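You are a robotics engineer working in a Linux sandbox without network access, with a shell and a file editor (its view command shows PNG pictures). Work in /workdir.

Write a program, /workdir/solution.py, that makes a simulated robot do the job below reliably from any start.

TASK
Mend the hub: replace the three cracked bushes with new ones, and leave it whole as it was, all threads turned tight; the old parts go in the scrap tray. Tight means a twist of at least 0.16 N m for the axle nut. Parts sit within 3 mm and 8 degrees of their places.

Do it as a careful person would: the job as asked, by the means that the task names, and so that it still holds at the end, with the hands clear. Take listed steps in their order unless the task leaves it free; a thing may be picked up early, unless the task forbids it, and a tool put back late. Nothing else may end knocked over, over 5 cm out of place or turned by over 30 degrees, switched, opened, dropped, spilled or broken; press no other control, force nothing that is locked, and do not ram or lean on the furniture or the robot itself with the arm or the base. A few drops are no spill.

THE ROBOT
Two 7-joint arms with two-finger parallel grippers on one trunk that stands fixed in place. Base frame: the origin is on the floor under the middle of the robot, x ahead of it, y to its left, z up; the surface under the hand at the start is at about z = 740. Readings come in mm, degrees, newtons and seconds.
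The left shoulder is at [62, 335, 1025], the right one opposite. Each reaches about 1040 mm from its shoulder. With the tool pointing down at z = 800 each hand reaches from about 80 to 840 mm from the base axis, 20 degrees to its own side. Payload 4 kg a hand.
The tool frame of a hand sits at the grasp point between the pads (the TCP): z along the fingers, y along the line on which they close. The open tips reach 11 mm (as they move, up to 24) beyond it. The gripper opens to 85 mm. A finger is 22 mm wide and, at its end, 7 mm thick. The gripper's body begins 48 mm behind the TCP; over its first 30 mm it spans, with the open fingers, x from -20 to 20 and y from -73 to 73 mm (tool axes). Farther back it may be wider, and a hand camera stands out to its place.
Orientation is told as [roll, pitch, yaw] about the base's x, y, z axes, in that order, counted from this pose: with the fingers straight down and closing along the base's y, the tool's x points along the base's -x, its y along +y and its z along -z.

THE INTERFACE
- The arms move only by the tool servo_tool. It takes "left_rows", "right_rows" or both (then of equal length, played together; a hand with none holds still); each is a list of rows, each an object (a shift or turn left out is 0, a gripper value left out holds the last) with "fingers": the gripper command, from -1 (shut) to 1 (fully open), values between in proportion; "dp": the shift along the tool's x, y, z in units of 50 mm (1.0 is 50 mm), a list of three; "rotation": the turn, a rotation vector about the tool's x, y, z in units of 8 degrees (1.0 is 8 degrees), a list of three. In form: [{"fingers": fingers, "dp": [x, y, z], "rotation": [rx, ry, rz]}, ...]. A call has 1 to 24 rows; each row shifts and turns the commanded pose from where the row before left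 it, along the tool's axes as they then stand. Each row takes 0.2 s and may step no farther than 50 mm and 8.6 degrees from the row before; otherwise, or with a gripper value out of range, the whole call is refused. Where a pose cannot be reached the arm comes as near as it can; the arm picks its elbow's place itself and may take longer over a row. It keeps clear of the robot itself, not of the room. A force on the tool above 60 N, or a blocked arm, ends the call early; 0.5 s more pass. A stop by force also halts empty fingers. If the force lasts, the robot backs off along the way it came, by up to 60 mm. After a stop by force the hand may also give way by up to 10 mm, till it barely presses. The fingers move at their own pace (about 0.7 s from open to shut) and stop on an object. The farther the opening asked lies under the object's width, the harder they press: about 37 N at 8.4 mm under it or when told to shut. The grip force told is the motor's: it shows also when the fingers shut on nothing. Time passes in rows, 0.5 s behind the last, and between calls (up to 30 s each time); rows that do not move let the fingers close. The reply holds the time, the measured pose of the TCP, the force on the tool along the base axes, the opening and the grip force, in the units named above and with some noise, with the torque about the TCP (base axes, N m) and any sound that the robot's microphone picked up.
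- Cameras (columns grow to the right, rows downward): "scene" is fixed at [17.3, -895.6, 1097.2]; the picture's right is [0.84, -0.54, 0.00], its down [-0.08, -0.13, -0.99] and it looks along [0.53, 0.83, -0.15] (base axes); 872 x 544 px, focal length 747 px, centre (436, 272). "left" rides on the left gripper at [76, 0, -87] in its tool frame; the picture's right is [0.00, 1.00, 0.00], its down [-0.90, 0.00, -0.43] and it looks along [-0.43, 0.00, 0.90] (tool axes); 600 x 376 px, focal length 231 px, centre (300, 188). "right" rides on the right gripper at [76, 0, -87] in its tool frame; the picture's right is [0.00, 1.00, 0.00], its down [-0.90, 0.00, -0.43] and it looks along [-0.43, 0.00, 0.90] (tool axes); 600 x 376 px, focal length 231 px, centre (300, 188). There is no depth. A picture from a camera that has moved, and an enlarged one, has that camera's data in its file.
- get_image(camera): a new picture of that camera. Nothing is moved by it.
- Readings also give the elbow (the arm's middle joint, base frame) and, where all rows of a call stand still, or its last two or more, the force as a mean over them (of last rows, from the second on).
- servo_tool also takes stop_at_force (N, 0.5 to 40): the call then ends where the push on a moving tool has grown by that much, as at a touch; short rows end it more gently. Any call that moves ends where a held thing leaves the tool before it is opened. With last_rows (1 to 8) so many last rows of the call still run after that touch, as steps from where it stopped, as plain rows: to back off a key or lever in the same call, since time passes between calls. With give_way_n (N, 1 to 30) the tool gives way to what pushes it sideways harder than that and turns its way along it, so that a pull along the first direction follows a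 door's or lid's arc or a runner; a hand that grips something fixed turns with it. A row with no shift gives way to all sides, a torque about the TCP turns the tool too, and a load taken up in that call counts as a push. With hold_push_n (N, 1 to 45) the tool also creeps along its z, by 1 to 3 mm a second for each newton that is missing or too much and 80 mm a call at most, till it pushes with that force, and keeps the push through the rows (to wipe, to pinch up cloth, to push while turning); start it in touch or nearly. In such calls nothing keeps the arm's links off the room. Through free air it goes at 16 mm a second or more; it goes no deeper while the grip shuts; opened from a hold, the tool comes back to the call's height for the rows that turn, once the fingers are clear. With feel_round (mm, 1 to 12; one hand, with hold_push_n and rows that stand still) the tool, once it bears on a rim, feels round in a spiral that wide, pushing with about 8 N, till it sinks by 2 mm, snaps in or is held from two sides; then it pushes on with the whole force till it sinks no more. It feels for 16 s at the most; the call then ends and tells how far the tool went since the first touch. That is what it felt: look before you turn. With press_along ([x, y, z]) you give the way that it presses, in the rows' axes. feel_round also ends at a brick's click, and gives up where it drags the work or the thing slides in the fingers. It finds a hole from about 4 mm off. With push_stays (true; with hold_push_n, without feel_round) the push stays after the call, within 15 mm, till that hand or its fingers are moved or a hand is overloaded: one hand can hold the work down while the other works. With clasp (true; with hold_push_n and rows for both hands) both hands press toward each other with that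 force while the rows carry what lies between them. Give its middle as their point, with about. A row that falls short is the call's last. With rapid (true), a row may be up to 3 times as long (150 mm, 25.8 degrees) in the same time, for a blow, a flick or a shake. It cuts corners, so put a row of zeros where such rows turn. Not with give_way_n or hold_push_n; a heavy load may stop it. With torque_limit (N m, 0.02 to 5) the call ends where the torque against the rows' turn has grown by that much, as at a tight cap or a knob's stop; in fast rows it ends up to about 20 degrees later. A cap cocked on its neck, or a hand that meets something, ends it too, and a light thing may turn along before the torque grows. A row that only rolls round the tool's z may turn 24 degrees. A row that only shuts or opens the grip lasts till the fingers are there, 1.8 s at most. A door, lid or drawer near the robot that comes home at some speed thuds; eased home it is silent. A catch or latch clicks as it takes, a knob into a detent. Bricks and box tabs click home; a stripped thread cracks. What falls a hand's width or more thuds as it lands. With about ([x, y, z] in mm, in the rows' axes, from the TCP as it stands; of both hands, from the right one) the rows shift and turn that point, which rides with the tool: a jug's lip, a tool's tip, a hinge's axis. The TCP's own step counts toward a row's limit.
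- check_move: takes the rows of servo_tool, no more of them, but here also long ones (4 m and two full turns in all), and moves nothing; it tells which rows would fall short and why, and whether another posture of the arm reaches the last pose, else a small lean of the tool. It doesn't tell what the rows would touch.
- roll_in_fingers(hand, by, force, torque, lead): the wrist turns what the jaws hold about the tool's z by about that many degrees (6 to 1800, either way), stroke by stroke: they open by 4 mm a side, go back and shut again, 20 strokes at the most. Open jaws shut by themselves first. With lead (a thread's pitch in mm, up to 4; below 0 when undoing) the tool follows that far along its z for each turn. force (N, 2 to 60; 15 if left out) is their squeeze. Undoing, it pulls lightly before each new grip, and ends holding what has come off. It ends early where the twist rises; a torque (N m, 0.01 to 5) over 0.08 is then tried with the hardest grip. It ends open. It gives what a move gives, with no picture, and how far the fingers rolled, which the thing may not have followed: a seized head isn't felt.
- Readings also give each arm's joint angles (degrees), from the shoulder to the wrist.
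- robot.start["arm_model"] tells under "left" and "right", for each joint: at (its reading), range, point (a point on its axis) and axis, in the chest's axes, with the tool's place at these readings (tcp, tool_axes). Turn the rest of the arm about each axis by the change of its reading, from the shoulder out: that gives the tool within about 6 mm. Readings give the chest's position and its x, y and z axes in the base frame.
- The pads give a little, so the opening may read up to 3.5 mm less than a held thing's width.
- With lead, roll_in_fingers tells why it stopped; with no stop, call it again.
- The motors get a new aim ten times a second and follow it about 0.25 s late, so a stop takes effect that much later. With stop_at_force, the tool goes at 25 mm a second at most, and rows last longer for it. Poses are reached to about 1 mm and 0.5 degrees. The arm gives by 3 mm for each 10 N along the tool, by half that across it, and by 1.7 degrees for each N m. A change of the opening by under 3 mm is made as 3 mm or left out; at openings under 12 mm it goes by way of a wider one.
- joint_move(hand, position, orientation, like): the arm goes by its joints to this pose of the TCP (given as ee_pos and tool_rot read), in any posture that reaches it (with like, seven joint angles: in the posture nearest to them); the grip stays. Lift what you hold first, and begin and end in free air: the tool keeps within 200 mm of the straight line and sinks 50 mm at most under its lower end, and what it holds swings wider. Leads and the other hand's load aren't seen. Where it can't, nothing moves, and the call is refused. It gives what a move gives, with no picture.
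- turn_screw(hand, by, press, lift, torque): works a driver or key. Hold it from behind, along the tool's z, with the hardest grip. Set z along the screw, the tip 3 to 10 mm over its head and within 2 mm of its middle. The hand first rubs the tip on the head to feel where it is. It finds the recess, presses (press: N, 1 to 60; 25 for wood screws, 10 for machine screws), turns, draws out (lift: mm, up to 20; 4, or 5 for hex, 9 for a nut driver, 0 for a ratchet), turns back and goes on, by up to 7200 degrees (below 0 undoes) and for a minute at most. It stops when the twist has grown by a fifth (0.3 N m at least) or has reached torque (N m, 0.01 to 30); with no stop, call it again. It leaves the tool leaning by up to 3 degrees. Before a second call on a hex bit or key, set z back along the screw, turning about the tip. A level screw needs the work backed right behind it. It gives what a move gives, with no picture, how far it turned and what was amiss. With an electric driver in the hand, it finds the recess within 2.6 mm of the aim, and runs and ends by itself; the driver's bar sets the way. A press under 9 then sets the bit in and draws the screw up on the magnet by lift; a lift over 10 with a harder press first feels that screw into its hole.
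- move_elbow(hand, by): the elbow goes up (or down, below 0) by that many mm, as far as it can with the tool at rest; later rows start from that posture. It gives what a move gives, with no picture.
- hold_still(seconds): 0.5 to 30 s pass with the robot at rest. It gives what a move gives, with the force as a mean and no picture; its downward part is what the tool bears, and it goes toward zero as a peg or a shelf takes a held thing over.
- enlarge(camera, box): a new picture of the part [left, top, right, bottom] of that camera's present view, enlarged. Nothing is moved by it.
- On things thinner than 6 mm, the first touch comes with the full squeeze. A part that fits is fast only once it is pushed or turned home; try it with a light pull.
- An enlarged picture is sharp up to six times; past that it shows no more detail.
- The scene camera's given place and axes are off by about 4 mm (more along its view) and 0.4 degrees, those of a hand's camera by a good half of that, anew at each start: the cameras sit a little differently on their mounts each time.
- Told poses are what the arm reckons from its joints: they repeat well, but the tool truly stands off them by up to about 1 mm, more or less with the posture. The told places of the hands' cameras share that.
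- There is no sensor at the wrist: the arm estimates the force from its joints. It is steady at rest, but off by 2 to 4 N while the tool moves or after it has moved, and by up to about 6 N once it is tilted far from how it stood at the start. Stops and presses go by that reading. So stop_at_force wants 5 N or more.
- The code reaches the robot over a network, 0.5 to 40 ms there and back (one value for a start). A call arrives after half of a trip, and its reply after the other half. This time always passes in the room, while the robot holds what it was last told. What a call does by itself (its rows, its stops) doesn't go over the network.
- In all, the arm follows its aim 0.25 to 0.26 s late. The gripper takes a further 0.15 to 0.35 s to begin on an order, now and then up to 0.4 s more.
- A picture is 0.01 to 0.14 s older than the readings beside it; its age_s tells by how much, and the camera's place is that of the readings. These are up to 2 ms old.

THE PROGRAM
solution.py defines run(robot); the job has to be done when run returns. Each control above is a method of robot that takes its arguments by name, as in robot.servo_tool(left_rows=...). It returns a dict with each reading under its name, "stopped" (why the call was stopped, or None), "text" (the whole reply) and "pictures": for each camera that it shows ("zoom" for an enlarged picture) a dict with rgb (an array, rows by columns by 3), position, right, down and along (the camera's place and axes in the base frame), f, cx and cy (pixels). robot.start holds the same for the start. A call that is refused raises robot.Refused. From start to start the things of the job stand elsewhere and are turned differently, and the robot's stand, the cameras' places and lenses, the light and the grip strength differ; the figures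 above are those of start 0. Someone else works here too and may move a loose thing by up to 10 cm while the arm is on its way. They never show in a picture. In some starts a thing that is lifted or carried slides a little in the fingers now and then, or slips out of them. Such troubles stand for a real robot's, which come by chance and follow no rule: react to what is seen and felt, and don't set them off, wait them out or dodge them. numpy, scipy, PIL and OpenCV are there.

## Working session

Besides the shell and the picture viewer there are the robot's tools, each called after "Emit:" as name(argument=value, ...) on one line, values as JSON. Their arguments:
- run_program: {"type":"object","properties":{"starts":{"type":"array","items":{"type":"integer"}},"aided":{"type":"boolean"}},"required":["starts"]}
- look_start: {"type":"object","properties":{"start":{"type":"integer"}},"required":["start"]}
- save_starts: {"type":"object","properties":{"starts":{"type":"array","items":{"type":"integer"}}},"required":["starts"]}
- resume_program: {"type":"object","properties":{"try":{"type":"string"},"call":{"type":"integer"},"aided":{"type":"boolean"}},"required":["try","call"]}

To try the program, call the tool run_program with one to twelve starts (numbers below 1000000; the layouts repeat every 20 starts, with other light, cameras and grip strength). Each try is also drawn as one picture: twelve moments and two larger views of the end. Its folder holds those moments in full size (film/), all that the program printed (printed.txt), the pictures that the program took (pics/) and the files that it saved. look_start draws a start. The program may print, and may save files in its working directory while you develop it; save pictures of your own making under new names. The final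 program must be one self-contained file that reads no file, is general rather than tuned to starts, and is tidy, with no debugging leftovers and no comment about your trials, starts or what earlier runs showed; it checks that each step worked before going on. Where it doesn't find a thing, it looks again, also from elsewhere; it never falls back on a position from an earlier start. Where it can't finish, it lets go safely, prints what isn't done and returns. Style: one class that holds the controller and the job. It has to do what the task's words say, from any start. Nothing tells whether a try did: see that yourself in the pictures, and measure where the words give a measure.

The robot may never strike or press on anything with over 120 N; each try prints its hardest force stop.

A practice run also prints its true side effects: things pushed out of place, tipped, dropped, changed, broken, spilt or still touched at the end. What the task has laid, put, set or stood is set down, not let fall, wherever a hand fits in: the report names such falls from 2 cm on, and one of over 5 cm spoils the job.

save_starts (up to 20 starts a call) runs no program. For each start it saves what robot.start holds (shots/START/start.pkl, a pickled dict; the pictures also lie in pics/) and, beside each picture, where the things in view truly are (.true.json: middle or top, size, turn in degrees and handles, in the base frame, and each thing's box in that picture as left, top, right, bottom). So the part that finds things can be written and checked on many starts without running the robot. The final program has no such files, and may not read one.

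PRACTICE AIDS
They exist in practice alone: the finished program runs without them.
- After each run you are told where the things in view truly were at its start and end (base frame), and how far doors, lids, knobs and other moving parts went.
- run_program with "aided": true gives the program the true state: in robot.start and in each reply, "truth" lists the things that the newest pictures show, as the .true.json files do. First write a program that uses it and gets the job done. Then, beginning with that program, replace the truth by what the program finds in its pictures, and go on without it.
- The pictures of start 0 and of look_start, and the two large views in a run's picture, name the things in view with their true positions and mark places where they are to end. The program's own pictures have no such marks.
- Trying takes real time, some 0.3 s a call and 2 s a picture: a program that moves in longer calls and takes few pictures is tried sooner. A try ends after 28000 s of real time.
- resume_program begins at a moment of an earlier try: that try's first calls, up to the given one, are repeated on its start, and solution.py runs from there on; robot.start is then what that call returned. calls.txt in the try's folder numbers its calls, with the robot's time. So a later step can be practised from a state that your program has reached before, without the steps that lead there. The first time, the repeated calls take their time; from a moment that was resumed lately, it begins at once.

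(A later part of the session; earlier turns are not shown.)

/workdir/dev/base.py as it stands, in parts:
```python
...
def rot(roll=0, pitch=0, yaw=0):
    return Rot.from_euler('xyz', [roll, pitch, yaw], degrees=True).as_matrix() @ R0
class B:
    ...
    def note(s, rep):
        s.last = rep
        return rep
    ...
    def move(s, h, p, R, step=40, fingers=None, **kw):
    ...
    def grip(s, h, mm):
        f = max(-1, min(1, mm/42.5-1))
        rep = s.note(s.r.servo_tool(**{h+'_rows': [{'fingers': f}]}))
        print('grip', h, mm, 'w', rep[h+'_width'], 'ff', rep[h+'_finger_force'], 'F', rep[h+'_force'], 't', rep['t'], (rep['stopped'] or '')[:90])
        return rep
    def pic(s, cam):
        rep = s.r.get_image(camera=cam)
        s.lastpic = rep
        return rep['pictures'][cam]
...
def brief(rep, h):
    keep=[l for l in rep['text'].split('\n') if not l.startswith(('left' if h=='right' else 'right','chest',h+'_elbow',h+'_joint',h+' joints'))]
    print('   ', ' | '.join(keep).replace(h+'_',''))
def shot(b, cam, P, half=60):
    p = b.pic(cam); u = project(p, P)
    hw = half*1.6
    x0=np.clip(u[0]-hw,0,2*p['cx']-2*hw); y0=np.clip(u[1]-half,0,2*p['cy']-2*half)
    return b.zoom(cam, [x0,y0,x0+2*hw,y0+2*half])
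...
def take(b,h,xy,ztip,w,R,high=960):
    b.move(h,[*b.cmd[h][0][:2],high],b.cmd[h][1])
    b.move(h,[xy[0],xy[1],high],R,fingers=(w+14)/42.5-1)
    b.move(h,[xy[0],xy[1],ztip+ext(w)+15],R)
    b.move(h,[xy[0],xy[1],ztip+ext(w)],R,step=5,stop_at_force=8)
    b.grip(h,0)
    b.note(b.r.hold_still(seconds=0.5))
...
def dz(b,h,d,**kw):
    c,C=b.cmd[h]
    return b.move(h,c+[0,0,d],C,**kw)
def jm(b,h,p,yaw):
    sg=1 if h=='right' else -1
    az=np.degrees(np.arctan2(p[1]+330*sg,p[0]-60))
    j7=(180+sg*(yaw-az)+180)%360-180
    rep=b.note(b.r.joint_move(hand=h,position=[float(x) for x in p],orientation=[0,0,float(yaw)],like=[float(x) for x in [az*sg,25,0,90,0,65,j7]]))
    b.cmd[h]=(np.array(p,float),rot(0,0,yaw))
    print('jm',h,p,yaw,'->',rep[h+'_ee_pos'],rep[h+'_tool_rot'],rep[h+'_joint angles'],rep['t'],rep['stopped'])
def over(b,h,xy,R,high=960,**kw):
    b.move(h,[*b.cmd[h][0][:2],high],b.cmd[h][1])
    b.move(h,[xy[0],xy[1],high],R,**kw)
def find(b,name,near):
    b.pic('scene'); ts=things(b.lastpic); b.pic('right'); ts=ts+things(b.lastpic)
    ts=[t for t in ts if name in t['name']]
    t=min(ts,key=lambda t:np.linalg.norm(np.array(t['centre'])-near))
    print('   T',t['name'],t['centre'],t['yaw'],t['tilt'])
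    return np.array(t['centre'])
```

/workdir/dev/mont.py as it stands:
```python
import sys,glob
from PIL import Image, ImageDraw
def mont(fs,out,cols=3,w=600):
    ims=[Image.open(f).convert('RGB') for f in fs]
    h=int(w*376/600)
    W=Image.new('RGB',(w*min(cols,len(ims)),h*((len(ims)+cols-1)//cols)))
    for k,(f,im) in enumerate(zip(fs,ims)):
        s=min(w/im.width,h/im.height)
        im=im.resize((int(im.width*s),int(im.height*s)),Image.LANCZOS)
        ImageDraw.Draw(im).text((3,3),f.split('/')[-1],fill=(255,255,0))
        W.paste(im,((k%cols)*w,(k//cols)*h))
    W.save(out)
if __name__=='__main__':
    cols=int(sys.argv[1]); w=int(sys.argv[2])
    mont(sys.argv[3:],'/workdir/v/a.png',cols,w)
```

```bash
cd /workdir; grep -v " 960.\?\] err" runs/009_start0/printed.txt | sed 's/move right//; s/stopped in row.*/STOP/' | cut -c1-140 | sed -n '/^real/,$p' | head -46; grep -c SHORT runs/009_start0/printed.txt; tail -1 runs/009_start0/calls.txt
```

```text
real 49.35878038406372
 [487.   70.  806.1] err [-0.7  0.3 -0.7] [0.1 0.3 0.4] F [-2.5, -0.2, 1.5] w 40.6 J [39 51 -7 73  6 56 43] 
 [487.   70.  791.1] err [-0.4  0.3 -0.4] [0.1 0.3 0.4] F [-2.1, -0.7, 2.6] w 40.6 J [39 52 -7 74  6 54 43] 
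grip right 0 w 28.1 ff 36.9 F [-1.9, -1.0, 3.0] t 424.2 
 [ 424. -166.  872.] err [1.  1.  0.4] [-0.   0.1  0.1] F [-1.1, 0.8, 1.7] w 28.1 J [ 11  27 -18 109  11  46 100] 
   T damper bush [426.0, -166.0, 847.0] -134.0 0
 [ 424. -166.  868.] err [1.2 0.9 0.7] [-0.1  0.2  0.1] F [-1.1, 0.5, 2.1] w 28.1 J [ 11  27 -18 110  12  45 100] 
 [ 424. -166.  864.] err [1.3 1.1 0.9] [-0.1  0.2  0.1] F [-1.6, 0.0, 2.2] w 28.1 J [ 11  28 -18 110  12  44 100] 
 [ 424. -166.  860.] err [1.4 1.2 4.8] [ 0.1 -0.1  0.1] F [-2.9, 0.3, 10.3] w 28.1 J [ 11  28 -18 110  12  44 100] 
 [ 424. -166.  856.] err [1.2 1.1 8.6] [0.  0.3 0. ] F [-2.7, -0.6, 2.6] w 28.1 J [ 11  28 -18 110  12  44  99] STOP
   T damper bush [426.0, -165.0, 839.0] -134.0 1
grip right 40 w 40.2 ff 0.0 F [-2.0, 0.2, 1.5] t 439.1 
 [ 425.2 -164.9  904.6] err [-0.8 -0.9 -0.1] [ 0.  -0.1  0.1] F [-1.7, 1.3, 1.1] w 40.2 J [  9  24 -20 107  10  51 101] 
   T damper bush [421.0, -167.0, 834.0] -130.0 24
 [ 425.2 -164.9  960. ] err [-0.7 -0.7 -0.3] [ 0.1 -0.2 -0. ] F [-1.6, -0.6, 0.5] w 40.2 J [  8  19 -21 102   8  61 103] 
 [ 425.2 -164.9  960. ] err [-0.8 -0.6 -0.7] [-0.2 -0.   0.3] F [-0.6, 0.1, 1.1] w 40.2 J [ 15  18 -12 102   5  60  61] 
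 [ 425.2 -164.9  960. ] err [-0.7 -0.6 -0.6] [-0.2 -0.   0.4] F [-0.7, 0.2, 1.2] w 40.2 J [ 15  18 -12 102   5  60  62] 
 [460.  -26.  806.1] err [-0.9 -1.2 -1. ] [ 0.  -0.1  0.3] F [0.2, -0.7, 1.2] w 42.9 J [ 31  42 -10  94  10  45  45] 
 [460.  -26.  791.1] err [-0.6 -1.4  6.9] [0.  0.  0.3] F [-1.3, -0.8, 2.3] w 42.9 J [ 31  43 -10  94  10  44  45] STOP
grip right 0 w 0.0 ff 26.7 F [-1.3, 0.5, 7.3] t 449.4 
 [459.8 -27.  960. ] err [-0.1  0.5 -0.6] [ 0.   0.  -0.1] F [-1.1, 0.1, 0.5] w 0.0 J [36 30 -1 82  0 68  7] 
 [ 483.1 -164.9  872. ] err [-0.7  0.6  0.4] [ 0.   0.  -0.1] F [-2.1, -0.5, 1.5] w 0.0 J [ 21  31   0 100   0  49  24] 
   T damper bush [421.0, -167.0, 834.0] -130.0 24
 [ 483.1 -164.9  868. ] err [-0.1  0.5  0.8] [ 0.   0.  -0.1] F [-2.2, -0.2, 2.0] w 0.0 J [ 21  31   0 100   0  49  24] 
 [ 483.1 -164.9  864. ] err [0.5 0.7 0.9] [ 0.   0.  -0.1] F [-1.2, 0.1, 2.7] w 0.0 J [ 21  32   0 100   0  48  24] 
 [ 483.1 -164.9  860. ] err [0.  0.4 0.8] [ 0.   0.  -0.1] F [-2.0, 0.5, 2.6] w 0.0 J [ 21  32   0 100   0  48  24] 
 [ 483.1 -164.9  856. ] err [0.3 0.3 0.2] [ 0.   0.  -0.1] F [-1.4, 0.3, 1.9] w 0.0 J [ 21  32   0 101   0  47  24] 
 [ 483.1 -164.9  852. ] err [0.2 0.4 1.3] [ 0.   0.  -0.1] F [-0.8, 0.9, 2.1] w 0.0 J [ 21  33   0 101   0  46  24] 
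 [ 483.1 -164.9  848. ] err [0.6 0.6 1.3] [ 0.1 -0.1 -0.1] F [-1.2, 0.9, 4.0] w 0.0 J [ 21  33   0 101   0  46  24] 
   T damper bush [421.0, -167.0, 834.0] -130.0 24
grip right 40 w 40.2 ff 0.0 F [-1.5, 0.4, 2.9] t 465.1 
 [ 483.1 -164.9  888. ] err [-0.4  0.1 -0.3] [ 0.1 -0.1 -0.1] F [-1.1, -0.1, 2.1] w 40.2 J [21 29  0 99  0 52 23] 
   T damper bush [421.0, -167.0, 834.0] -130.0 24
 [ 483.1 -164.9  960. ] err [-1.1  0.4  0.8] [ 0.1 -0.2 -0.1] F [-1.2, 0.1, 2.2] w 40.2 J [22 24  1 92 -1 64 24] 
 [ 483.1 -164.9  960. ] err [-0.1 -0.1  0.9] [ 0.  -0.1  0.1] F [-0.4, 0.2, 1.7] w 40.2 J [ 42  26  31  93 -14  65 -98] 
 [ 483.1 -164.9  960. ] err [-0.1 -0.1  0.8] [ 0.  -0.1  0.1] F [-0.4, 0.3, 1.7] w 40.2 J [ 42  26  31  93 -14  65 -98] 
 [ 559.  -257.   806.1] err [-0.1 -0.1  0.5] [0.  0.  0.1] F [-0.5, -0.4, 2.1] w 42.9 J [ 25  44  27  94 -25  48 -78] 
 [ 559.  -257.   791.1] err [-0.3 -0.1  0.8] [0.  0.  0.1] F [-0.1, -0.5, 1.6] w 42.9 J [ 24  45  26  94 -26  47 -77] 
grip right 0 w 27.7 ff 37.2 F [-0.1, -0.3, 1.7] t 478.3 
 [ 480.2 -225.8  872. ] err [-0.2  0.4  0.4] [-0.1  0.1 -0.2] F [-1.1, 0.3, 1.8] w 27.7 J [ 27  29  18 104 -12  48 -48] 
   T damper bush [481.0, -226.0, 845.0] -53.0 0
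 [ 480.2 -225.8  868. ] err [-0.5  0.8  0.5] [-0.1  0.1 -0.2] F [-1.0, 0.4, 2.2] w 27.7 J [ 27  30  18 105 -12  48 -48] 
 [ 480.2 -225.8  864. ] err [0.3 1.3 1.4] [-0.1  0.  -0.2] F [0.4, 0.6, 3.5] w 27.7 J [ 27  30  18 105 -12  47 -48] 
 [ 480.2 -225.8  860. ] err [1.1 1.4 1.6] [-0.1  0.1 -0.2] F [2.0, 2.5, 1.9] w 27.7 J [ 26  30  18 105 -12  47 -48] 
 [ 480.2 -225.8  856. ] err [0.9 1.4 1.2] [ 0.   0.  -0.2] F [0.7, 2.1, 2.6] w 27.7 J [ 26  31  18 105 -12  46 -48] 
 [ 480.2 -225.8  852. ] err [1.  1.5 1.6] [-0.1 -0.1 -0.2] F [1.5, 1.2, 3.2] w 27.7 J [ 26  31  18 106 -12  45 -47] 
0
277 494.6 s get_image
```

```bash
cd /workdir; cat > solution.py <<'EOF'
import sys; sys.path.insert(0,'/workdir/dev')
from base import *
def run(robot):
    t0=time.time()
    robot.start = robot.hold_still(seconds=0.5)
    b = B(robot); h='right'
    H = np.array([453., -195, 0]); R=rot(0,0,-90)
    jm(b,'left',[330,430,1080],90)
    jm(b,h,[453,-195,1060],-90)
    def ins(name,z0,z1,off,zs=3):
        b.move(h,H+off+[0,0,z0],R)
        find(b,name,H+[0,0,900])
        while b.cmd[h][0][2]>z1:
            rep=dz(b,h,-zs,step=1.5,stop_at_force=10)
            if rep['stopped']: break
        find(b,name,H+[0,0,900])
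    take(b,h,(464.4,-380),752+33,44,R)
    over(b,h,H,R,high=975)
    ins('carrier',945,930,np.array([1.,0,0]))
    ins('carrier',900,872,np.array([1.,0,0]),4)
    b.grip(h,60); dz(b,h,60); find(b,'carrier',H)
    take(b,h,(323,-405),752+4,22,R)
    over(b,h,H,R)
    ins('collar',936,924,np.array([1.,0,0]))
    ins('collar',900,894,np.array([1.,0,0]))
    b.grip(h,36); dz(b,h,40); find(b,'collar',H)
    take(b,h,(324,-345),752+0.7,30,R)
    over(b,h,H,R)
    ins('washer',932,922,np.array([1.,0,0]))
    ins('washer',912,906,np.array([1.,0,0]))
    b.grip(h,44); dz(b,h,40); find(b,'washer',H)
    R=rot(0,0,-60)
    take(b,h,(323,-285),752+3.5,19,R)
    over(b,h,H,R)
    ins('nut',936,920,np.array([0.,0,0]),2)
    shot(b,'scene',H+[0,0,900],30)
    print('real',time.time()-t0)
EOF
```

```text
(no output)
```

Emit:
resume_program(try="005_start0", call=144, aided=true)

```text
start 0: the program ran to its end; ended at 439 s after 117 calls; force stops 0; side effects: rh nut is still touched; picture: runs/010_start0/film.png
truly, at the start (base frame, mm): damper bush middle [487.0, 70.0, 765.0], turned -179.0 degrees; damper bush middle [460.0, -26.0, 765.0], turned -30.0 degrees; damper bush middle [559.0, -257.0, 765.0], turned -97.0 degrees; damper bush middle [424.0, -224.0, 825.0], turned -90.0 degrees; sprocket carrier middle [453.0, -195.0, 844.0], turned -90.0 degrees; axle collar middle [453.0, -195.0, 876.0], turned -90.0 degrees; thick washer middle [453.0, -195.0, 886.0], turned -90.0 degrees; axle nut middle [453.0, -195.0, 894.0], turned -90.0 degrees; cracked bush middle [482.0, -224.0, 825.0], turned -90.0 degrees; scrap top [378.0, -7.0, 756.0], turned -89.0 degrees; scrap tray middle [378.0, -7.0, 767.0], turned -89.0 degrees; rear hub middle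 [453.0, -195.0, 828.0], turned -90.0 degrees; rear hub board middle [428.0, -195.0, 750.0], turned -90.0 degrees
truly, at the end (base frame, mm): damper bush middle [487.0, 70.0, 765.0], turned -179.0 degrees; damper bush middle [460.0, -26.0, 765.0], turned -30.0 degrees; damper bush middle [559.0, -257.0, 765.0], turned -97.0 degrees; damper bush middle [424.0, -224.0, 825.0], turned -90.0 degrees; sprocket carrier middle [453.0, -195.0, 844.0], turned -90.0 degrees; axle collar middle [454.0, -195.0, 876.0], turned -90.0 degrees; thick washer middle [464.0, -193.0, 898.0], turned -89.0 degrees; axle nut middle [462.0, -193.0, 917.0], turned -90.0 degrees; cracked bush middle [482.0, -224.0, 825.0], turned -90.0 degrees; cracked bush middle [482.0, -166.0, 825.0], turned -90.0 degrees; cracked bush middle [424.0, -166.0, 825.0], turned -90.0 degrees; scrap top [378.0, -7.0, 756.0], turned -89.0 degrees; rear hub middle [453.0, -195.0, 828.0], turned -90.0 degrees; rear hub board middle [428.0, -195.0, 750.0], turned -90.0 degrees; scrap tray middle [378.0, -7.0, 767.0], turned -89.0 degrees; rear hub leaflet middle [750.0, -211.0, 873.0], turned -81.0 degrees
 right [ 454.7 -195.5  905.6] err [0.  0.1 8.6] [ 0.1 -0.2  0. ] F [-5.3, -2.7, 18.9] w 15.2 J [ 15  23  -5 104   2  53  69] 
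   T thick washer [461.0, -194.0, 907.0] -90.0 90
grip right 44 w 43.7 ff 0.0 F [-2.0, -0.9, 0.8] t 419.2 
move right [ 454.7 -195.5  945.6] err [-0.1  0.3 -0.2] [ 0.1 -0.1  0. ] F [-1.1, 0.0, 1.5] w 43.7 J [ 15  21  -5 100   2  59  69] 
   T thick washer [460.0, -195.0, 899.0] -91.0 81
move right [ 454.7 -195.5  960. ] err [-0.8  0.1 -0.4] [ 0.1 -0.1  0. ] F [-1.4, 0.0, 2.2] w 43.7 J [15 20 -5 99  2 61 70] 
move right [ 323 -285  960] err [-1.  -0.1 -1.3] [-0.  -0.4 -0.1] F [-0.2, 0.0, 2.3] w 32.8 J [  2   1  -7 124   0  55 110] 
move right [ 323.  -285.   794.6] err [-0.1  0.1 -0.8] [-0.1 -0.2 -0.1] F [0.5, -0.5, 2.3] w 32.8 J [  6  25  -4 139   8  16 102] 
move right [ 323.  -285.   779.6] err [-0.3 -0.3 -1.4] [-0.1 -0.2 -0.1] F [-0.4, -0.1, 1.9] w 32.8 J [  7  28  -3 140   9  12 102] 
grip right 0 w 18.7 ff 36.4 F [-0.2, 0.0, 1.7] t 426.7 
move right [ 323. -285.  960.] err [-0.8 -0.4 -0.6] [-0.1 -0.3 -0.1] F [-2.4, 0.1, 0.7] w 18.7 J [ -1   1 -11 123   0  56 110] 
move right [ 453. -195.  960.] err [-0.3 -1.1 -0.2] [-0.1 -0.2 -0.1] F [-0.5, -0.9, 1.4] w 18.7 J [ 10  20 -12  99   5  61  96] 
move right [ 453. -195.  936.] err [ 0.2 -0.3  3.5] [-0.1 -0.5  0. ] F [-2.3, 0.2, 8.2] w 18.7 J [ 10  21 -12 102   5  57  96] 
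   T axle nut [453.0, -195.0, 919.0] -90.0 1
move right [ 453. -195.  934.] err [0.3 0.2 5.4] [-0.  -0.7 -0.1] F [-2.3, 0.3, 12.0] w 18.7 J [ 10  21 -12 102   6  57  96] 
move right [ 453. -195.  932.] err [0.3 0.1 7.3] [ 0.1 -0.9  0. ] F [-2.0, 0.6, 15.7] w 18.7 J [ 10  21 -12 102   6  57  96] 
move right [ 453. -195.  930.] err [1.5 0.3 9.3] [ 0.1 -1.1 -0.1] F [-1.2, 0.8, 18.5] w 18.7 J [ 10  21 -12 102   6  56  96] 
move right [ 453. -195.  928.] err [ 3.   1.2 11.2] [ 0.1 -1.4 -0.1] F [-0.1, 0.8, 21.4] w 18.7 J [ 10  21 -12 102   6  56  96] 
move right [ 453. -195.  926.] err [ 3.5  1.5 12.9] [ 0.1 -1.6 -0.1] F [0.2, 0.6, 24.1] w 18.7 J [ 10  21 -12 102   6  56  96] 
move right [ 453. -195.  924.] err [ 4.6  1.4 14.6] [ 0.2 -1.8  0. ] F [0.9, 0.8, 25.6] w 18.7 J [ 10  21 -12 102   6  55  96] 
move right [ 453. -195.  922.] err [ 5.3  1.7 16.4] [ 0.3 -2.  -0.1] F [1.6, 1.0, 28.8] w 18.7 J [ 10  21 -12 102   6  55  95] 
move right [ 453. -195.  920.] err [ 7.5  1.7 17.4] [ 0.3 -2.5 -0.1] F [3.9, 1.7, 30.5] w 18.7 J [ 10  21 -12 102   6  55  95] 
   T axle nut [462.0, -193.0, 917.0] -90.0 4
real 107.81944942474365
```

```bash
cd /workdir; grep -v -E " 9(60|75).?\] err" runs/010_start0/printed.txt | sed 's/move right//; s/stopped in row.*/STOP/; s/J \[[^]]*\]//' | cut -c1-110 | head -40; tail -1 runs/010_start0/calls.txt
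```

```text
jm left [330, 430, 1080] 90 -> [329.4, 429.9, 1080.2] [0.0, -0.1, 90.3] [-29.7, -2.9, -8.6, 103.0, -0.4, 79.8,
jm right [453, -195, 1060] -90 -> [453.4, -194.9, 1059.8] [0.0, 0.2, -90.1] [17.9, 14.9, -0.9, 86.6, 0.1, 78.5
 [ 464.4 -380.   960. ] err [ 0.   0.7 -0.5] [ 0.1  0.  -0. ] F [-1.0, -0.3, 1.6] w 58.5  
 [ 464.4 -380.   822. ] err [-0.2  0.6 -0.4] [ 0.1  0.1 -0.1] F [-1.3, -0.5, 1.7] w 58.5  
 [ 464.4 -380.   807. ] err [ 0.   0.8 -0.1] [ 0.2 -0.  -0.1] F [-0.7, -0.4, 2.8] w 58.5  
grip right 0 w 44.1 ff 36.0 F [-1.8, -0.6, 3.9] t 352.4 
 [ 464.4 -380.   975. ] err [ 0.1  0.9 -0.3] [ 0.2  0.2 -0.1] F [-0.1, -0.2, -6.0] w 44.1  
 [ 454. -195.  945.] err [ 0.3 -0.2  1.1] [ 0.1  0.  -0. ] F [0.6, 0.2, -5.9] w 44.1  
   T sprocket carrier [454.0, -196.0, 915.0] -90.0 0
 [ 454. -195.  942.] err [ 0.  -0.6 -0.2] [ 0.1  0.1 -0.1] F [0.5, 0.0, -5.4] w 44.1  
 [ 454. -195.  939.] err [ 0.3 -0.5  0.5] [ 0.1  0.1 -0.1] F [-0.1, 0.0, -4.5] w 44.1  
 [ 454. -195.  936.] err [-0.3  0.   0.1] [0.2 0.3 0. ] F [-2.1, 0.9, -3.9] w 44.1  
 [ 454. -195.  933.] err [-0.3 -0.3  0.5] [0.2 0.3 0. ] F [-1.9, 1.5, -3.4] w 44.1  
 [ 454. -195.  930.] err [-0.4 -0.1  0.7] [0.2 0.3 0. ] F [-1.7, 1.6, -2.9] w 44.1  
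   T sprocket carrier [454.0, -196.0, 900.0] -90.0 0
 [ 454. -195.  900.] err [-1.   0.4  0.1] [0.2 0.3 0. ] F [-5.1, 1.2, -5.5] w 44.1  
   T sprocket carrier [453.0, -195.0, 870.0] -90.0 1
 [ 454. -195.  896.] err [-1.   0.4  0.8] [ 0.2  0.2 -0.1] F [-5.2, 0.4, -4.7] w 44.1  
 [ 454. -195.  892.] err [-1.   0.4  0.9] [0.2 0.3 0. ] F [-6.5, 1.1, -3.5] w 44.1  
 [ 454. -195.  888.] err [-1.1  0.4  1. ] [0.2 0.2 0. ] F [-6.0, 0.7, -2.7] w 44.1  
 [ 454. -195.  884.] err [-1.   0.4  0.6] [ 0.2  0.2 -0.1] F [-4.9, 0.0, -3.3] w 44.1  
 [ 454. -195.  880.] err [-0.9  0.2  1. ] [ 0.2  0.2 -0.1] F [-4.4, 0.9, -3.0] w 44.1  
 [ 454. -195.  876.] err [-1.   0.3  1.3] [ 0.2  0.2 -0.1] F [-5.7, 0.9, -2.6] w 44.1  
 [ 454. -195.  872.] err [-0.8  0.2  2.9] [ 0.1 -0.1 -0. ] F [-5.8, 0.6, 1.2] w 44.1  
   T sprocket carrier [453.0, -195.0, 844.0] -90.0 1
grip right 60 w 60.8 ff 0.1 F [-1.5, -0.4, 3.1] t 372.9 
 [ 454. -195.  932.] err [0.8 0.3 0.4] [ 0.1  0.1 -0.1] F [-2.1, -1.8, 2.0] w 60.8  
   T sprocket carrier [453.0, -195.0, 844.0] -90.0 0
 [ 323.  -405.   794.9] err [ 0.4 -0.3 -0.1] [-0.1  0.2 -0. ] F [0.4, 0.2, 2.6] w 36.7  
 [ 323.  -405.   779.9] err [ 0.5 -0.2  0.7] [0. 0. 0.] F [-0.4, 0.3, 3.2] w 36.7  
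grip right 0 w 21.8 ff 36.5 F [-0.5, 0.3, 3.3] t 381.2 
 [ 454. -195.  936.] err [-0.1 -0.6  0.9] [-0.1 -0.  -0. ] F [-0.8, 0.6, 0.4] w 21.8  
   T axle collar [454.0, -195.0, 916.0] -90.0 0
 [ 454. -195.  933.] err [0.2 0.1 1.3] [-0.1 -0.  -0. ] F [-1.4, 0.8, 0.9] w 21.8  
 [ 454. -195.  930.] err [0.1 0.  1.2] [-0.1  0.1 -0. ] F [-1.3, 0.6, 1.7] w 21.8  
 [ 454. -195.  927.] err [-0.4 -0.1  0.5] [-0.2  0.2 -0. ] F [-3.1, -1.1, 1.7] w 21.8  
 [ 454. -195.  924.] err [-0.3 -0.4  0.6] [-0.2  0.1 -0. ] F [-3.4, -1.3, 2.4] w 21.8  
   T axle collar [454.0, -195.0, 904.0] -90.0 0
 [ 454. -195.  900.] err [-0.8 -0.8  0.3] [-0.2  0.2 -0. ] F [-4.6, -3.2, 3.5] w 21.8  
   T axle collar [453.0, -195.0, 880.0] -90.0 2
261 439.4 s enlarge
```

```bash
cd /workdir; grep -v -E " 9(60|75).?\] err" runs/010_start0/printed.txt | sed 's/move right//; s/stopped in row.*/STOP/; s/J \[[^]]*\]//' | cut -c1-110 | sed -n 41,64p; python3 dev/mont.py 2 500 $(ls runs/010_start0/pics/*_right.png | tail -6 | head -3) runs/010_start0/pics/*zoom.png
```

```text
 [ 454. -195.  897.] err [-0.8 -0.9  1.1] [-0.2  0.2 -0. ] F [-4.9, -2.4, 4.0] w 21.8  
 [ 454. -195.  894.] err [-0.6 -0.8  2.4] [-0.1  0.2  0.1] F [-5.8, -2.7, 7.1] w 21.8  
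   T axle collar [454.0, -195.0, 876.0] -90.0 1
grip right 36 w 35.9 ff 0.1 F [-1.9, -0.3, 3.1] t 395.8 
 [ 454. -195.  934.] err [ 0.5 -0.1  1.3] [-0.1 -0.  -0. ] F [-1.7, -0.5, 0.8] w 35.9  
   T axle collar [454.0, -195.0, 876.0] -90.0 0
 [ 324.  -345.   791.1] err [ 0.  -0.3  0.8] [-0.   0.1 -0. ] F [-1.6, -0.6, 2.1] w 44.1  
 [ 324.  -345.   776.1] err [-0.2  0.2  0.7] [0. 0. 0.] F [-1.0, 0.3, 2.0] w 43.7  
grip right 0 w 30.0 ff 36.5 F [-1.0, -0.2, 1.8] t 403.2 
 [ 454. -195.  932.] err [0.9 0.4 1.7] [0.  0.  0.1] F [-2.2, -1.2, -0.2] w 30.0  
   T thick washer [455.0, -195.0, 911.0] -90.0 0
 [ 454. -195.  929.] err [0.8 0.4 0.6] [0. 0. 0.] F [-1.6, -1.5, 0.7] w 30.0  
 [ 454. -195.  926.] err [1.  0.6 2.7] [0. 0. 0.] F [-1.7, -1.3, 3.3] w 30.0  
 [ 454. -195.  923.] err [1.1 0.6 5.6] [0. 0. 0.] F [-3.1, -1.9, 9.6] w 30.0  
 [ 454. -195.  920.] err [1.2 0.8 8.3] [ 0.1 -0.1  0.1] F [-3.5, -1.4, 14.9] w 30.0  
   T thick washer [456.0, -194.0, 906.0] -90.0 3
 [ 454. -195.  912.] err [ 0.7 -0.5  2.6] [-0.1  0.2  0.1] F [-1.4, -1.0, 2.3] w 15.2  STOP
   T thick washer [461.0, -194.0, 907.0] -90.0 90
 [ 454.7 -195.5  911.6] err [ 0.  -0.1  3. ] [ 0.  -0.1  0. ] F [-2.7, -1.6, 7.7] w 15.2  
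 [ 454.7 -195.5  908.6] err [0.  0.  5.9] [ 0.1 -0.1  0. ] F [-3.9, -2.1, 13.3] w 15.2  
 [ 454.7 -195.5  905.6] err [0.  0.1 8.6] [ 0.1 -0.2  0. ] F [-5.3, -2.7, 18.9] w 15.2  
   T thick washer [461.0, -194.0, 907.0] -90.0 90
grip right 44 w 43.7 ff 0.0 F [-2.0, -0.9, 0.8] t 419.2 
 [ 454.7 -195.5  945.6] err [-0.1  0.3 -0.2] [ 0.1 -0.1  0. ] F [-1.1, 0.0, 1.5] w 43.7  
```

View /workdir/v/a.png

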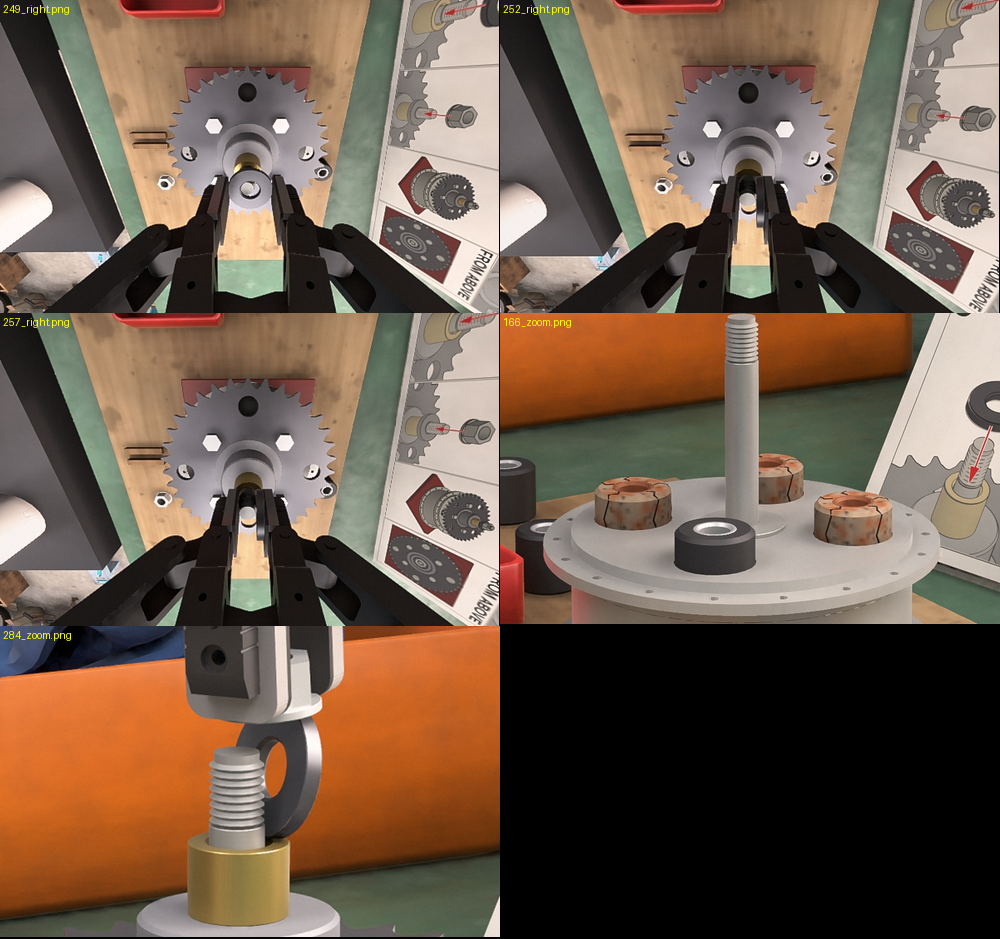

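```bash
cd /workdir; grep -E " 40[3-6]\.[0-9] s" runs/010_start0/calls.txt; cat > solution.py <<'EOF'
import sys; sys.path.insert(0,'/workdir/dev')
from base import *
def run(robot):
    t0=time.time()
    b = B(robot); h='right'
    H = np.array([453., -195, 0]); R=rot(0,0,-90)
    def ins(name,z0,z1,off,zs=3):
        b.move(h,H+off+[0,0,z0],R)
        find(b,name,H+[0,0,900])
        rep=dz(b,h,z1-z0,step=1.0,stop_at_force=6)
        find(b,name,H+[0,0,900])
    over(b,h,H,R)
    ins('washer',932,904,np.array([-0.5,0,0]))
    b.grip(h,44); dz(b,h,40); find(b,'washer',H)
    R=rot(0,0,-60)
    take(b,h,(323,-285),752+3.5,19,R)
    R=rot(0,0,-30)
    over(b,h,H,R)
    ins('nut',936,915,np.array([0.,0,0]),2)
    shot(b,'scene',H+[0,0,900],30)
    for k in range(5):
        rep=b.note(robot.servo_tool(right_rows=[{'rotation':[0,0,1.5]}]*5,hold_push_n=5,torque_limit=0.15)); brief(rep,h)
        find(b,'nut',H+[0,0,900])
    shot(b,'scene',H+[0,0,900],30)
    print('real',time.time()-t0)
EOF
```

```text
214 403.2 s servo_tool
215 404.2 s hold_still
216 405.8 s servo_tool
```

Emit:
resume_program(try="010_start0", call=215, aided=true)

```text
start 0: the program ran to its end; ended at 441 s after 46 calls; force stops 0; side effects: rh nut is still touched; picture: runs/011_start0/film.png
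truly, at the start (base frame, mm): damper bush middle [487.0, 70.0, 765.0], turned -179.0 degrees; damper bush middle [460.0, -26.0, 765.0], turned -30.0 degrees; damper bush middle [559.0, -257.0, 765.0], turned -97.0 degrees; damper bush middle [424.0, -224.0, 825.0], turned -90.0 degrees; sprocket carrier middle [453.0, -195.0, 844.0], turned -90.0 degrees; axle collar middle [453.0, -195.0, 876.0], turned -90.0 degrees; thick washer middle [453.0, -195.0, 886.0], turned -90.0 degrees; axle nut middle [453.0, -195.0, 894.0], turned -90.0 degrees; cracked bush middle [482.0, -224.0, 825.0], turned -90.0 degrees; scrap top [378.0, -7.0, 756.0], turned -89.0 degrees; scrap tray middle [378.0, -7.0, 767.0], turned -89.0 degrees; rear hub middle [453.0, -195.0, 828.0], turned -90.0 degrees; rear hub board middle [428.0, -195.0, 750.0], turned -90.0 degrees
truly, at the end (base frame, mm): damper bush middle [487.0, 70.0, 765.0], turned -179.0 degrees; damper bush middle [460.0, -26.0, 765.0], turned -30.0 degrees; damper bush middle [559.0, -257.0, 765.0], turned -97.0 degrees; damper bush middle [424.0, -224.0, 825.0], turned -90.0 degrees; sprocket carrier middle [454.0, -195.0, 844.0], turned -90.0 degrees; axle collar middle [454.0, -195.0, 876.0], turned -90.0 degrees; thick washer middle [453.0, -195.0, 886.0], turned -90.0 degrees; axle nut middle [453.0, -195.0, 903.0], turned 97.0 degrees; cracked bush middle [482.0, -224.0, 825.0], turned -90.0 degrees; cracked bush middle [482.0, -166.0, 825.0], turned -90.0 degrees; cracked bush middle [424.0, -166.0, 825.0], turned -90.0 degrees; scrap top [378.0, -7.0, 756.0], turned -89.0 degrees; rear hub middle [453.0, -195.0, 828.0], turned -90.0 degrees; rear hub board middle [428.0, -195.0, 750.0], turned -90.0 degrees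; scrap tray middle [378.0, -7.0, 767.0], turned -89.0 degrees; rear hub leaflet middle [750.0, -211.0, 873.0], turned -81.0 degrees
15 20 -5 99  2 61 69] 
move right [ 323 -285  960] err [-0.8  0.3 -0.3] [ 0.2 -0.2 -0. ] F [0.1, 0.3, 2.4] w 32.8 J [  2   1  -7 123   0  56 111] 
move right [ 323.  -285.   794.6] err [-0.1  0.7 -0.5] [ 0.1  0.2 -0.1] F [-2.3, -0.6, 1.3] w 32.8 J [  6  25  -5 138   7  17 104] 
move right [ 323.  -285.   779.6] err [ 0.6  0.3 -0.6] [ 0.   0.1 -0.1] F [-1.9, -0.6, 2.4] w 32.8 J [  6  28  -4 139   7  13 103] 
grip right 0 w 18.7 ff 37.0 F [-1.9, -0.5, 2.5] t 424.4 
move right [ 323. -285.  960.] err [-0.5  0.3  0. ] [ 0.1  0.2 -0.2] F [0.1, 0.2, 0.2] w 18.7 J [ -1   1 -10 123   0  56 110] 
move right [ 453. -195.  960.] err [ 0.6  1.  -0.2] [-0.  -0.2  0. ] F [-1.4, 1.0, 1.4] w 18.7 J [  6  21 -17  99   7  61 124] 
move right [ 453. -195.  936.] err [ 0.2 -0.1 -0.1] [-0.1 -0.2 -0.1] F [-1.6, 1.0, 2.2] w 18.7 J [  6  22 -17 102   8  57 124] 
   T axle nut [454.0, -195.0, 914.0] -60.0 0
move right [ 453. -195.  915.] err [-0.3 -0.1 10.6] [-0.1  0.   0. ] F [-0.9, -0.1, 2.4] w 18.7 J [  8  23 -15 102   7  56 124] stopped in row 14 (right hand): the force on the tool changed by as much as was asked; the
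   T axle nut [453.0, -195.0, 904.0] -60.0 0
    t: 434.8 | ee_pos: [453.0, -194.9, 925.3] | tool_rot: [-0.1, -0.1, -89.9] | force: [-2.7, -0.1, 4.6] | ft_torque: [-0.12, -0.01, 0.37] | width: 18.7 | finger_force: 36.2
   T axle nut [453.0, -195.0, 904.0] -120.0 0
    t: 436.9 | ee_pos: [453.2, -195.2, 925.2] | tool_rot: [-0.1, -0.1, -150.1] | force: [-2.3, -1.7, 6.3] | ft_torque: [0.13, 0.05, 0.23] | width: 18.7 | finger_force: 36.8
   T axle nut [453.0, -195.0, 904.0] 180.0 0
    t: 438.1 | ee_pos: [453.2, -195.3, 925.1] | tool_rot: [-0.1, -0.1, -165.4] | force: [-1.4, -0.1, 2.5] | ft_torque: [0.07, -0.23, 0.16] | width: 18.7 | finger_force: 37.1 | stopped in row 3 (right hand): the torque grew by the amount asked; the commanded pose is now the measured one
   T axle nut [453.0, -195.0, 904.0] 165.0 0
    t: 439.2 | ee_pos: [453.2, -195.3, 925.1] | tool_rot: [-0.1, -0.1, -173.2] | force: [-1.1, 0.3, 2.3] | ft_torque: [0.08, -0.01, 0.31] | width: 18.7 | finger_force: 36.6 | stopped in row 2 (right hand): the torque grew by the amount asked; the commanded pose is now the measured one
   T axle nut [453.0, -195.0, 903.0] 157.0 0
    t: 441.3 | ee_pos: [453.1, -195.5, 924.8] | tool_rot: [0.0, 0.0, 126.8] | force: [-2.3, 0.8, 5.5] | ft_torque: [-0.12, -0.31, 0.12] | width: 18.7 | finger_force: 36.4
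   T axle nut [453.0, -195.0, 903.0] 97.0 0
real 50.629257678985596
```

```bash
cd /workdir; cat > dev/log.sh <<'EOF'
#!/bin/bash
grep -v -E " 9(60|75).?\] err" runs/$1*/printed.txt | sed 's/move right//; s/stopped in row.*/STOP/; s/J \[[^]]*\]//' | cut -c1-${2:-260}
tail -1 runs/$1*/calls.txt
EOF
chmod +x dev/log.sh; dev/log.sh 011 | head -14;  python3 dev/mont.py 2 500 $(ls runs/011_start0/pics/*zoom.png | tail -2)
```

```text
 [ 323.9 -344.8  960. ] err [0.3 0.2 0.1] [0. 0. 0.] F [-0.4, 1.4, 1.5] w 30.0  
 [ 452.5 -195.   932. ] err [ 0.7  0.  -0.4] [0. 0. 0.] F [-2.2, -0.7, 0.1] w 30.0  
   T thick washer [453.0, -195.0, 909.0] -90.0 0
 [ 452.5 -195.   904. ] err [ 0.3 -0.1  4.8] [0. 0. 0.] F [-2.6, -0.9, 0.9] w 30.0  STOP
   T thick washer [453.0, -195.0, 886.0] -90.0 0
grip right 44 w 43.7 ff 0.1 F [-2.4, -0.8, 0.5] t 417.5 
 [ 452.8 -195.1  948.8] err [0.1 0.4 0.1] [ 0.  -0.1 -0. ] F [-1.2, -1.2, 1.3] w 43.7  
   T thick washer [453.0, -195.0, 886.0] -90.0 0
 [ 452.8 -195.1  960. ] err [-0.1  0.3  0. ] [0. 0. 0.] F [-1.5, -0.5, 1.8] w 43.7  
 [ 323.  -285.   794.6] err [-0.1  0.7 -0.5] [ 0.1  0.2 -0.1] F [-2.3, -0.6, 1.3] w 32.8  
 [ 323.  -285.   779.6] err [ 0.6  0.3 -0.6] [ 0.   0.1 -0.1] F [-1.9, -0.6, 2.4] w 32.8  
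grip right 0 w 18.7 ff 37.0 F [-1.9, -0.5, 2.5] t 424.4 
 [ 453. -195.  936.] err [ 0.2 -0.1 -0.1] [-0.1 -0.2 -0.1] F [-1.6, 1.0, 2.2] w 18.7  
   T axle nut [454.0, -195.0, 914.0] -60.0 0
```

View /workdir/v/a.png

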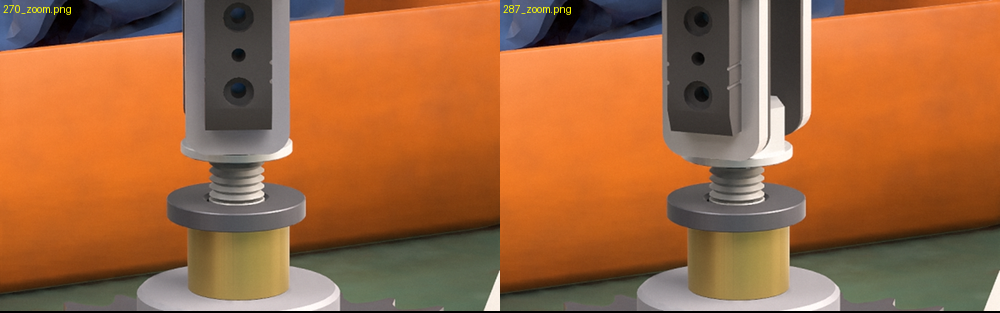

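```bash
cd /workdir; tail -1 runs/011_start0/calls.txt; cat > solution.py <<'EOF'
import sys; sys.path.insert(0,'/workdir/dev')
from base import *
def run(robot):
    t0=time.time()
    robot.start = robot.hold_still(seconds=0.5)
    b = B(robot); h='right'
    H = np.array([453., -195, 0]); R=rot(0,0,-90)
    for k in range(3):
        rep=b.note(robot.roll_in_fingers(hand=h, by=1800, lead=1.75, torque=0.2)); brief(rep,h)
        find(b,'nut',H+[0,0,900]); print('real',time.time()-t0)
        if rep['stopped']: break
    for tq in (0.2,0.3,0.45,0.7,1.0):
        rep=b.note(robot.roll_in_fingers(hand=h, by=120, lead=1.75, torque=tq)); print(tq); brief(rep,h)
        find(b,'nut',H+[0,0,900])
    print('real',time.time()-t0)
EOF
```

```text
261 441.4 s enlarge
```

Emit:
resume_program(try="011_start0", call=261, aided=true)

```text
start 0: the program ran to its end; ended at 679 s after 25 calls; force stops 0; side effects: none; picture: runs/012_start0/film.png
truly, at the start (base frame, mm): damper bush middle [487.0, 70.0, 765.0], turned -179.0 degrees; damper bush middle [460.0, -26.0, 765.0], turned -30.0 degrees; damper bush middle [559.0, -257.0, 765.0], turned -97.0 degrees; damper bush middle [424.0, -224.0, 825.0], turned -90.0 degrees; sprocket carrier middle [453.0, -195.0, 844.0], turned -90.0 degrees; axle collar middle [453.0, -195.0, 876.0], turned -90.0 degrees; thick washer middle [453.0, -195.0, 886.0], turned -90.0 degrees; axle nut middle [453.0, -195.0, 894.0], turned -90.0 degrees; cracked bush middle [482.0, -224.0, 825.0], turned -90.0 degrees; scrap top [378.0, -7.0, 756.0], turned -89.0 degrees; scrap tray middle [378.0, -7.0, 767.0], turned -89.0 degrees; rear hub middle [453.0, -195.0, 828.0], turned -90.0 degrees; rear hub board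 middle [428.0, -195.0, 750.0], turned -90.0 degrees
truly, at the end (base frame, mm): damper bush middle [487.0, 70.0, 765.0], turned -179.0 degrees; damper bush middle [460.0, -26.0, 765.0], turned -30.0 degrees; damper bush middle [559.0, -257.0, 765.0], turned -97.0 degrees; damper bush middle [424.0, -224.0, 825.0], turned -90.0 degrees; sprocket carrier middle [454.0, -195.0, 844.0], turned -90.0 degrees; axle collar middle [454.0, -195.0, 876.0], turned -91.0 degrees; thick washer middle [453.0, -195.0, 886.0], turned -91.0 degrees; axle nut middle [453.0, -195.0, 894.0], turned -91.0 degrees; cracked bush middle [482.0, -224.0, 825.0], turned -90.0 degrees; scrap top [378.0, -7.0, 756.0], turned -89.0 degrees; rear hub middle [453.0, -195.0, 828.0], turned -90.0 degrees; rear hub board middle [428.0, -195.0, 750.0], turned -90.0 degrees; scrap tray middle [378.0, -7.0, 767.0], turned -89.0 degrees; rear hub leaflet middle [750.0, -211.0, 873.0], turned -81.0 degrees
e: [-0.03, 0.11, 0.26] | width: 29.2 | finger_force: 0.1 | fingers rolled: 870.0 | strokes: 6
   T axle nut [453.0, -195.0, 899.0] -53.0 0
real 67.30675792694092
    t: 577.4 | ee_pos: [452.7, -195.4, 917.1] | tool_rot: [0.5, 0.6, -23.0] | force: [-1.1, 0.3, 2.0] | mean force: [-1.1, 0.24, 2.02] | ft_torque: [-0.15, -0.09, 0.15] | width: 29.2 | finger_force: 0.1 | fingers rolled: 900.0 | strokes: 6
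   T axle nut [453.0, -195.0, 895.0] 127.0 0
real 142.77204394340515
    t: 612.4 | ee_pos: [452.8, -195.5, 916.5] | tool_rot: [-0.1, -0.7, 139.3] | force: [-2.5, 0.3, 1.9] | mean force: [-2.45, 0.33, 1.9] | ft_torque: [-0.03, -0.39, 0.17] | width: 29.2 | finger_force: 0.0 | fingers rolled: 193.0 | strokes: 4 | stopped: the twist at the wrist rose to the torque asked for
   T axle nut [453.0, -195.0, 894.0] -71.0 0
real 181.13572931289673
0.2
    t: 623.5 | ee_pos: [453.1, -195.8, 916.7] | tool_rot: [-0.1, -0.7, 136.9] | force: [-2.4, -1.4, 0.3] | mean force: [-2.34, -1.41, 0.42] | ft_torque: [0.34, -0.4, 0.12] | width: 29.2 | finger_force: 0.0 | fingers rolled: 2.0 | strokes: 2 | stopped: the twist at the wrist rose to the torque asked for
   T axle nut [453.0, -195.0, 894.0] -73.0 0
0.3
    t: 635.1 | ee_pos: [452.9, -195.6, 916.7] | tool_rot: [0.0, -0.6, 129.7] | force: [-1.3, 0.2, 0.9] | mean force: [-1.29, 0.3, 0.86] | ft_torque: [-0.05, -0.06, 0.2] | width: 29.2 | finger_force: 0.1 | fingers rolled: 2.0 | strokes: 2 | stopped: the twist at the wrist rose to the torque asked for
   T axle nut [453.0, -195.0, 894.0] -81.0 0
0.45
    t: 646.8 | ee_pos: [452.8, -195.5, 916.8] | tool_rot: [0.0, -0.7, 120.7] | force: [-1.7, 0.4, 1.2] | mean force: [-1.72, 0.47, 1.21] | ft_torque: [-0.11, -0.17, 0.25] | width: 29.2 | finger_force: 0.0 | fingers rolled: 2.0 | strokes: 2 | stopped: the twist at the wrist rose to the torque asked for
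   T axle nut [453.0, -195.0, 894.0] -88.0 0
0.7
    t: 656.7 | ee_pos: [453.8, -195.4, 917.0] | tool_rot: [0.6, 0.1, 0.9] | force: [-1.0, -0.3, 2.3] | mean force: [-0.92, -0.32, 2.18] | ft_torque: [0.06, -0.09, 0.2] | width: 29.2 | finger_force: 0.0 | fingers rolled: 120.0 | strokes: 2
   T axle nut [453.0, -195.0, 894.0] -90.0 0
1.0
    t: 678.8 | ee_pos: [454.3, -195.3, 916.5] | tool_rot: [0.3, 0.0, 0.7] | force: [-2.6, -0.7, 2.1] | mean force: [-2.67, -0.8, 2.75] | ft_torque: [0.0, -0.29, 0.26] | width: 29.2 | finger_force: 0.1 | fingers rolled: 120.0 | strokes: 2
   T axle nut [453.0, -195.0, 894.0] -91.0 0
real 257.64464497566223
```

```bash
cd /workdir; dev/log.sh 012 500 | head -6; cat runs/012*/calls.txt | tail -22 | grep roll
```

```text
    t: 505.1 | ee_pos: [453.2, -195.1, 920.7] | tool_rot: [0.0, -0.1, -23.1] | force: [-0.4, -0.5, 2.5] | mean force: [-0.5, -0.47, 2.49] | ft_torque: [-0.03, 0.11, 0.26] | width: 29.2 | finger_force: 0.1 | fingers rolled: 870.0 | strokes: 6
   T axle nut [453.0, -195.0, 899.0] -53.0 0
real 67.30675792694092
    t: 577.4 | ee_pos: [452.7, -195.4, 917.1] | tool_rot: [0.5, 0.6, -23.0] | force: [-1.1, 0.3, 2.0] | mean force: [-1.1, 0.24, 2.02] | ft_torque: [-0.15, -0.09, 0.15] | width: 29.2 | finger_force: 0.1 | fingers rolled: 900.0 | strokes: 6
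   T axle nut [453.0, -195.0, 895.0] 127.0 0
real 142.77204394340515
266 577.4 s roll_in_fingers
269 612.4 s roll_in_fingers
272 623.5 s roll_in_fingers
275 635.1 s roll_in_fingers
278 646.8 s roll_in_fingers
281 656.7 s roll_in_fingers
284 678.8 s roll_in_fingers
```

```bash
cd /workdir
cat > dev/vis0.py <<'EOF'
import numpy as np, cv2, json
from PIL import Image
from scipy.spatial.transform import Rotation
from scipy.optimize import minimize
from scipy.ndimage import map_coordinates
def load(path):
    p={k:(np.array(v,float) if isinstance(v,list) else v) for k,v in json.load(open(path[:-4]+'.json')).items()}
    p['rgb']=np.array(Image.open(path).convert('RGB')); return p
def project(pic,P):
    d=np.asarray(P,float)-pic['position']; z=d@pic['along']
    return np.stack([pic['cx']+pic['f']*(d@pic['right'])/z, pic['cy']+pic['f']*(d@pic['down'])/z],-1)
def rect(pic,c,half,res):
    g=np.arange(-half,half+1e-6,1/res)
    X,Y=np.meshgrid(g,g)
    u=project(pic,np.stack([c[0]+Y,c[1]+X,np.full_like(X,c[2])],-1)).astype(np.float32)-0.5
    return cv2.remap(pic['rgb'],u[...,0],u[...,1],cv2.INTER_CUBIC)
EOF
cat > dev/meas.py <<'EOF'
from vis0 import *
from PIL import ImageDraw
R='/workdir/runs/'
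items=[('005_start0/pics/087_zoom.png',(323,-285,763.5),16),('005_start0/pics/111_zoom.png',(324,-345,756),18),('005_start0/pics/128_zoom.png',(322.4,-404,768),16),
('005_start0/pics/157_zoom.png',(424,-224,838),18),('002_start0/pics/011_zoom.png',(453,-195,848),80),('005_start0/pics/160_zoom.png',(453,-195,826),80)]
W=Image.new('RGB',(1800,1200))
for k,(f,c,half) in enumerate(items):
    p=load(R+f); res=300/half
    im=Image.fromarray(rect(p,c,half,res)).resize((600,600)); d=ImageDraw.Draw(im)
    st=5 if half<30 else 10
    for t in range(-int(half//st)*st,half+1,st):
        d.line([(300+t*res,296),(300+t*res,304)],fill=(0,0,255)); d.line([(296,300+t*res),(304,300+t*res)],fill=(0,0,255))
    W.paste(im,(k%3*600,k//3*600))
W.save('/workdir/v/a.png')
EOF
cd dev; python3 meas.py
```

```text
(no output)
```

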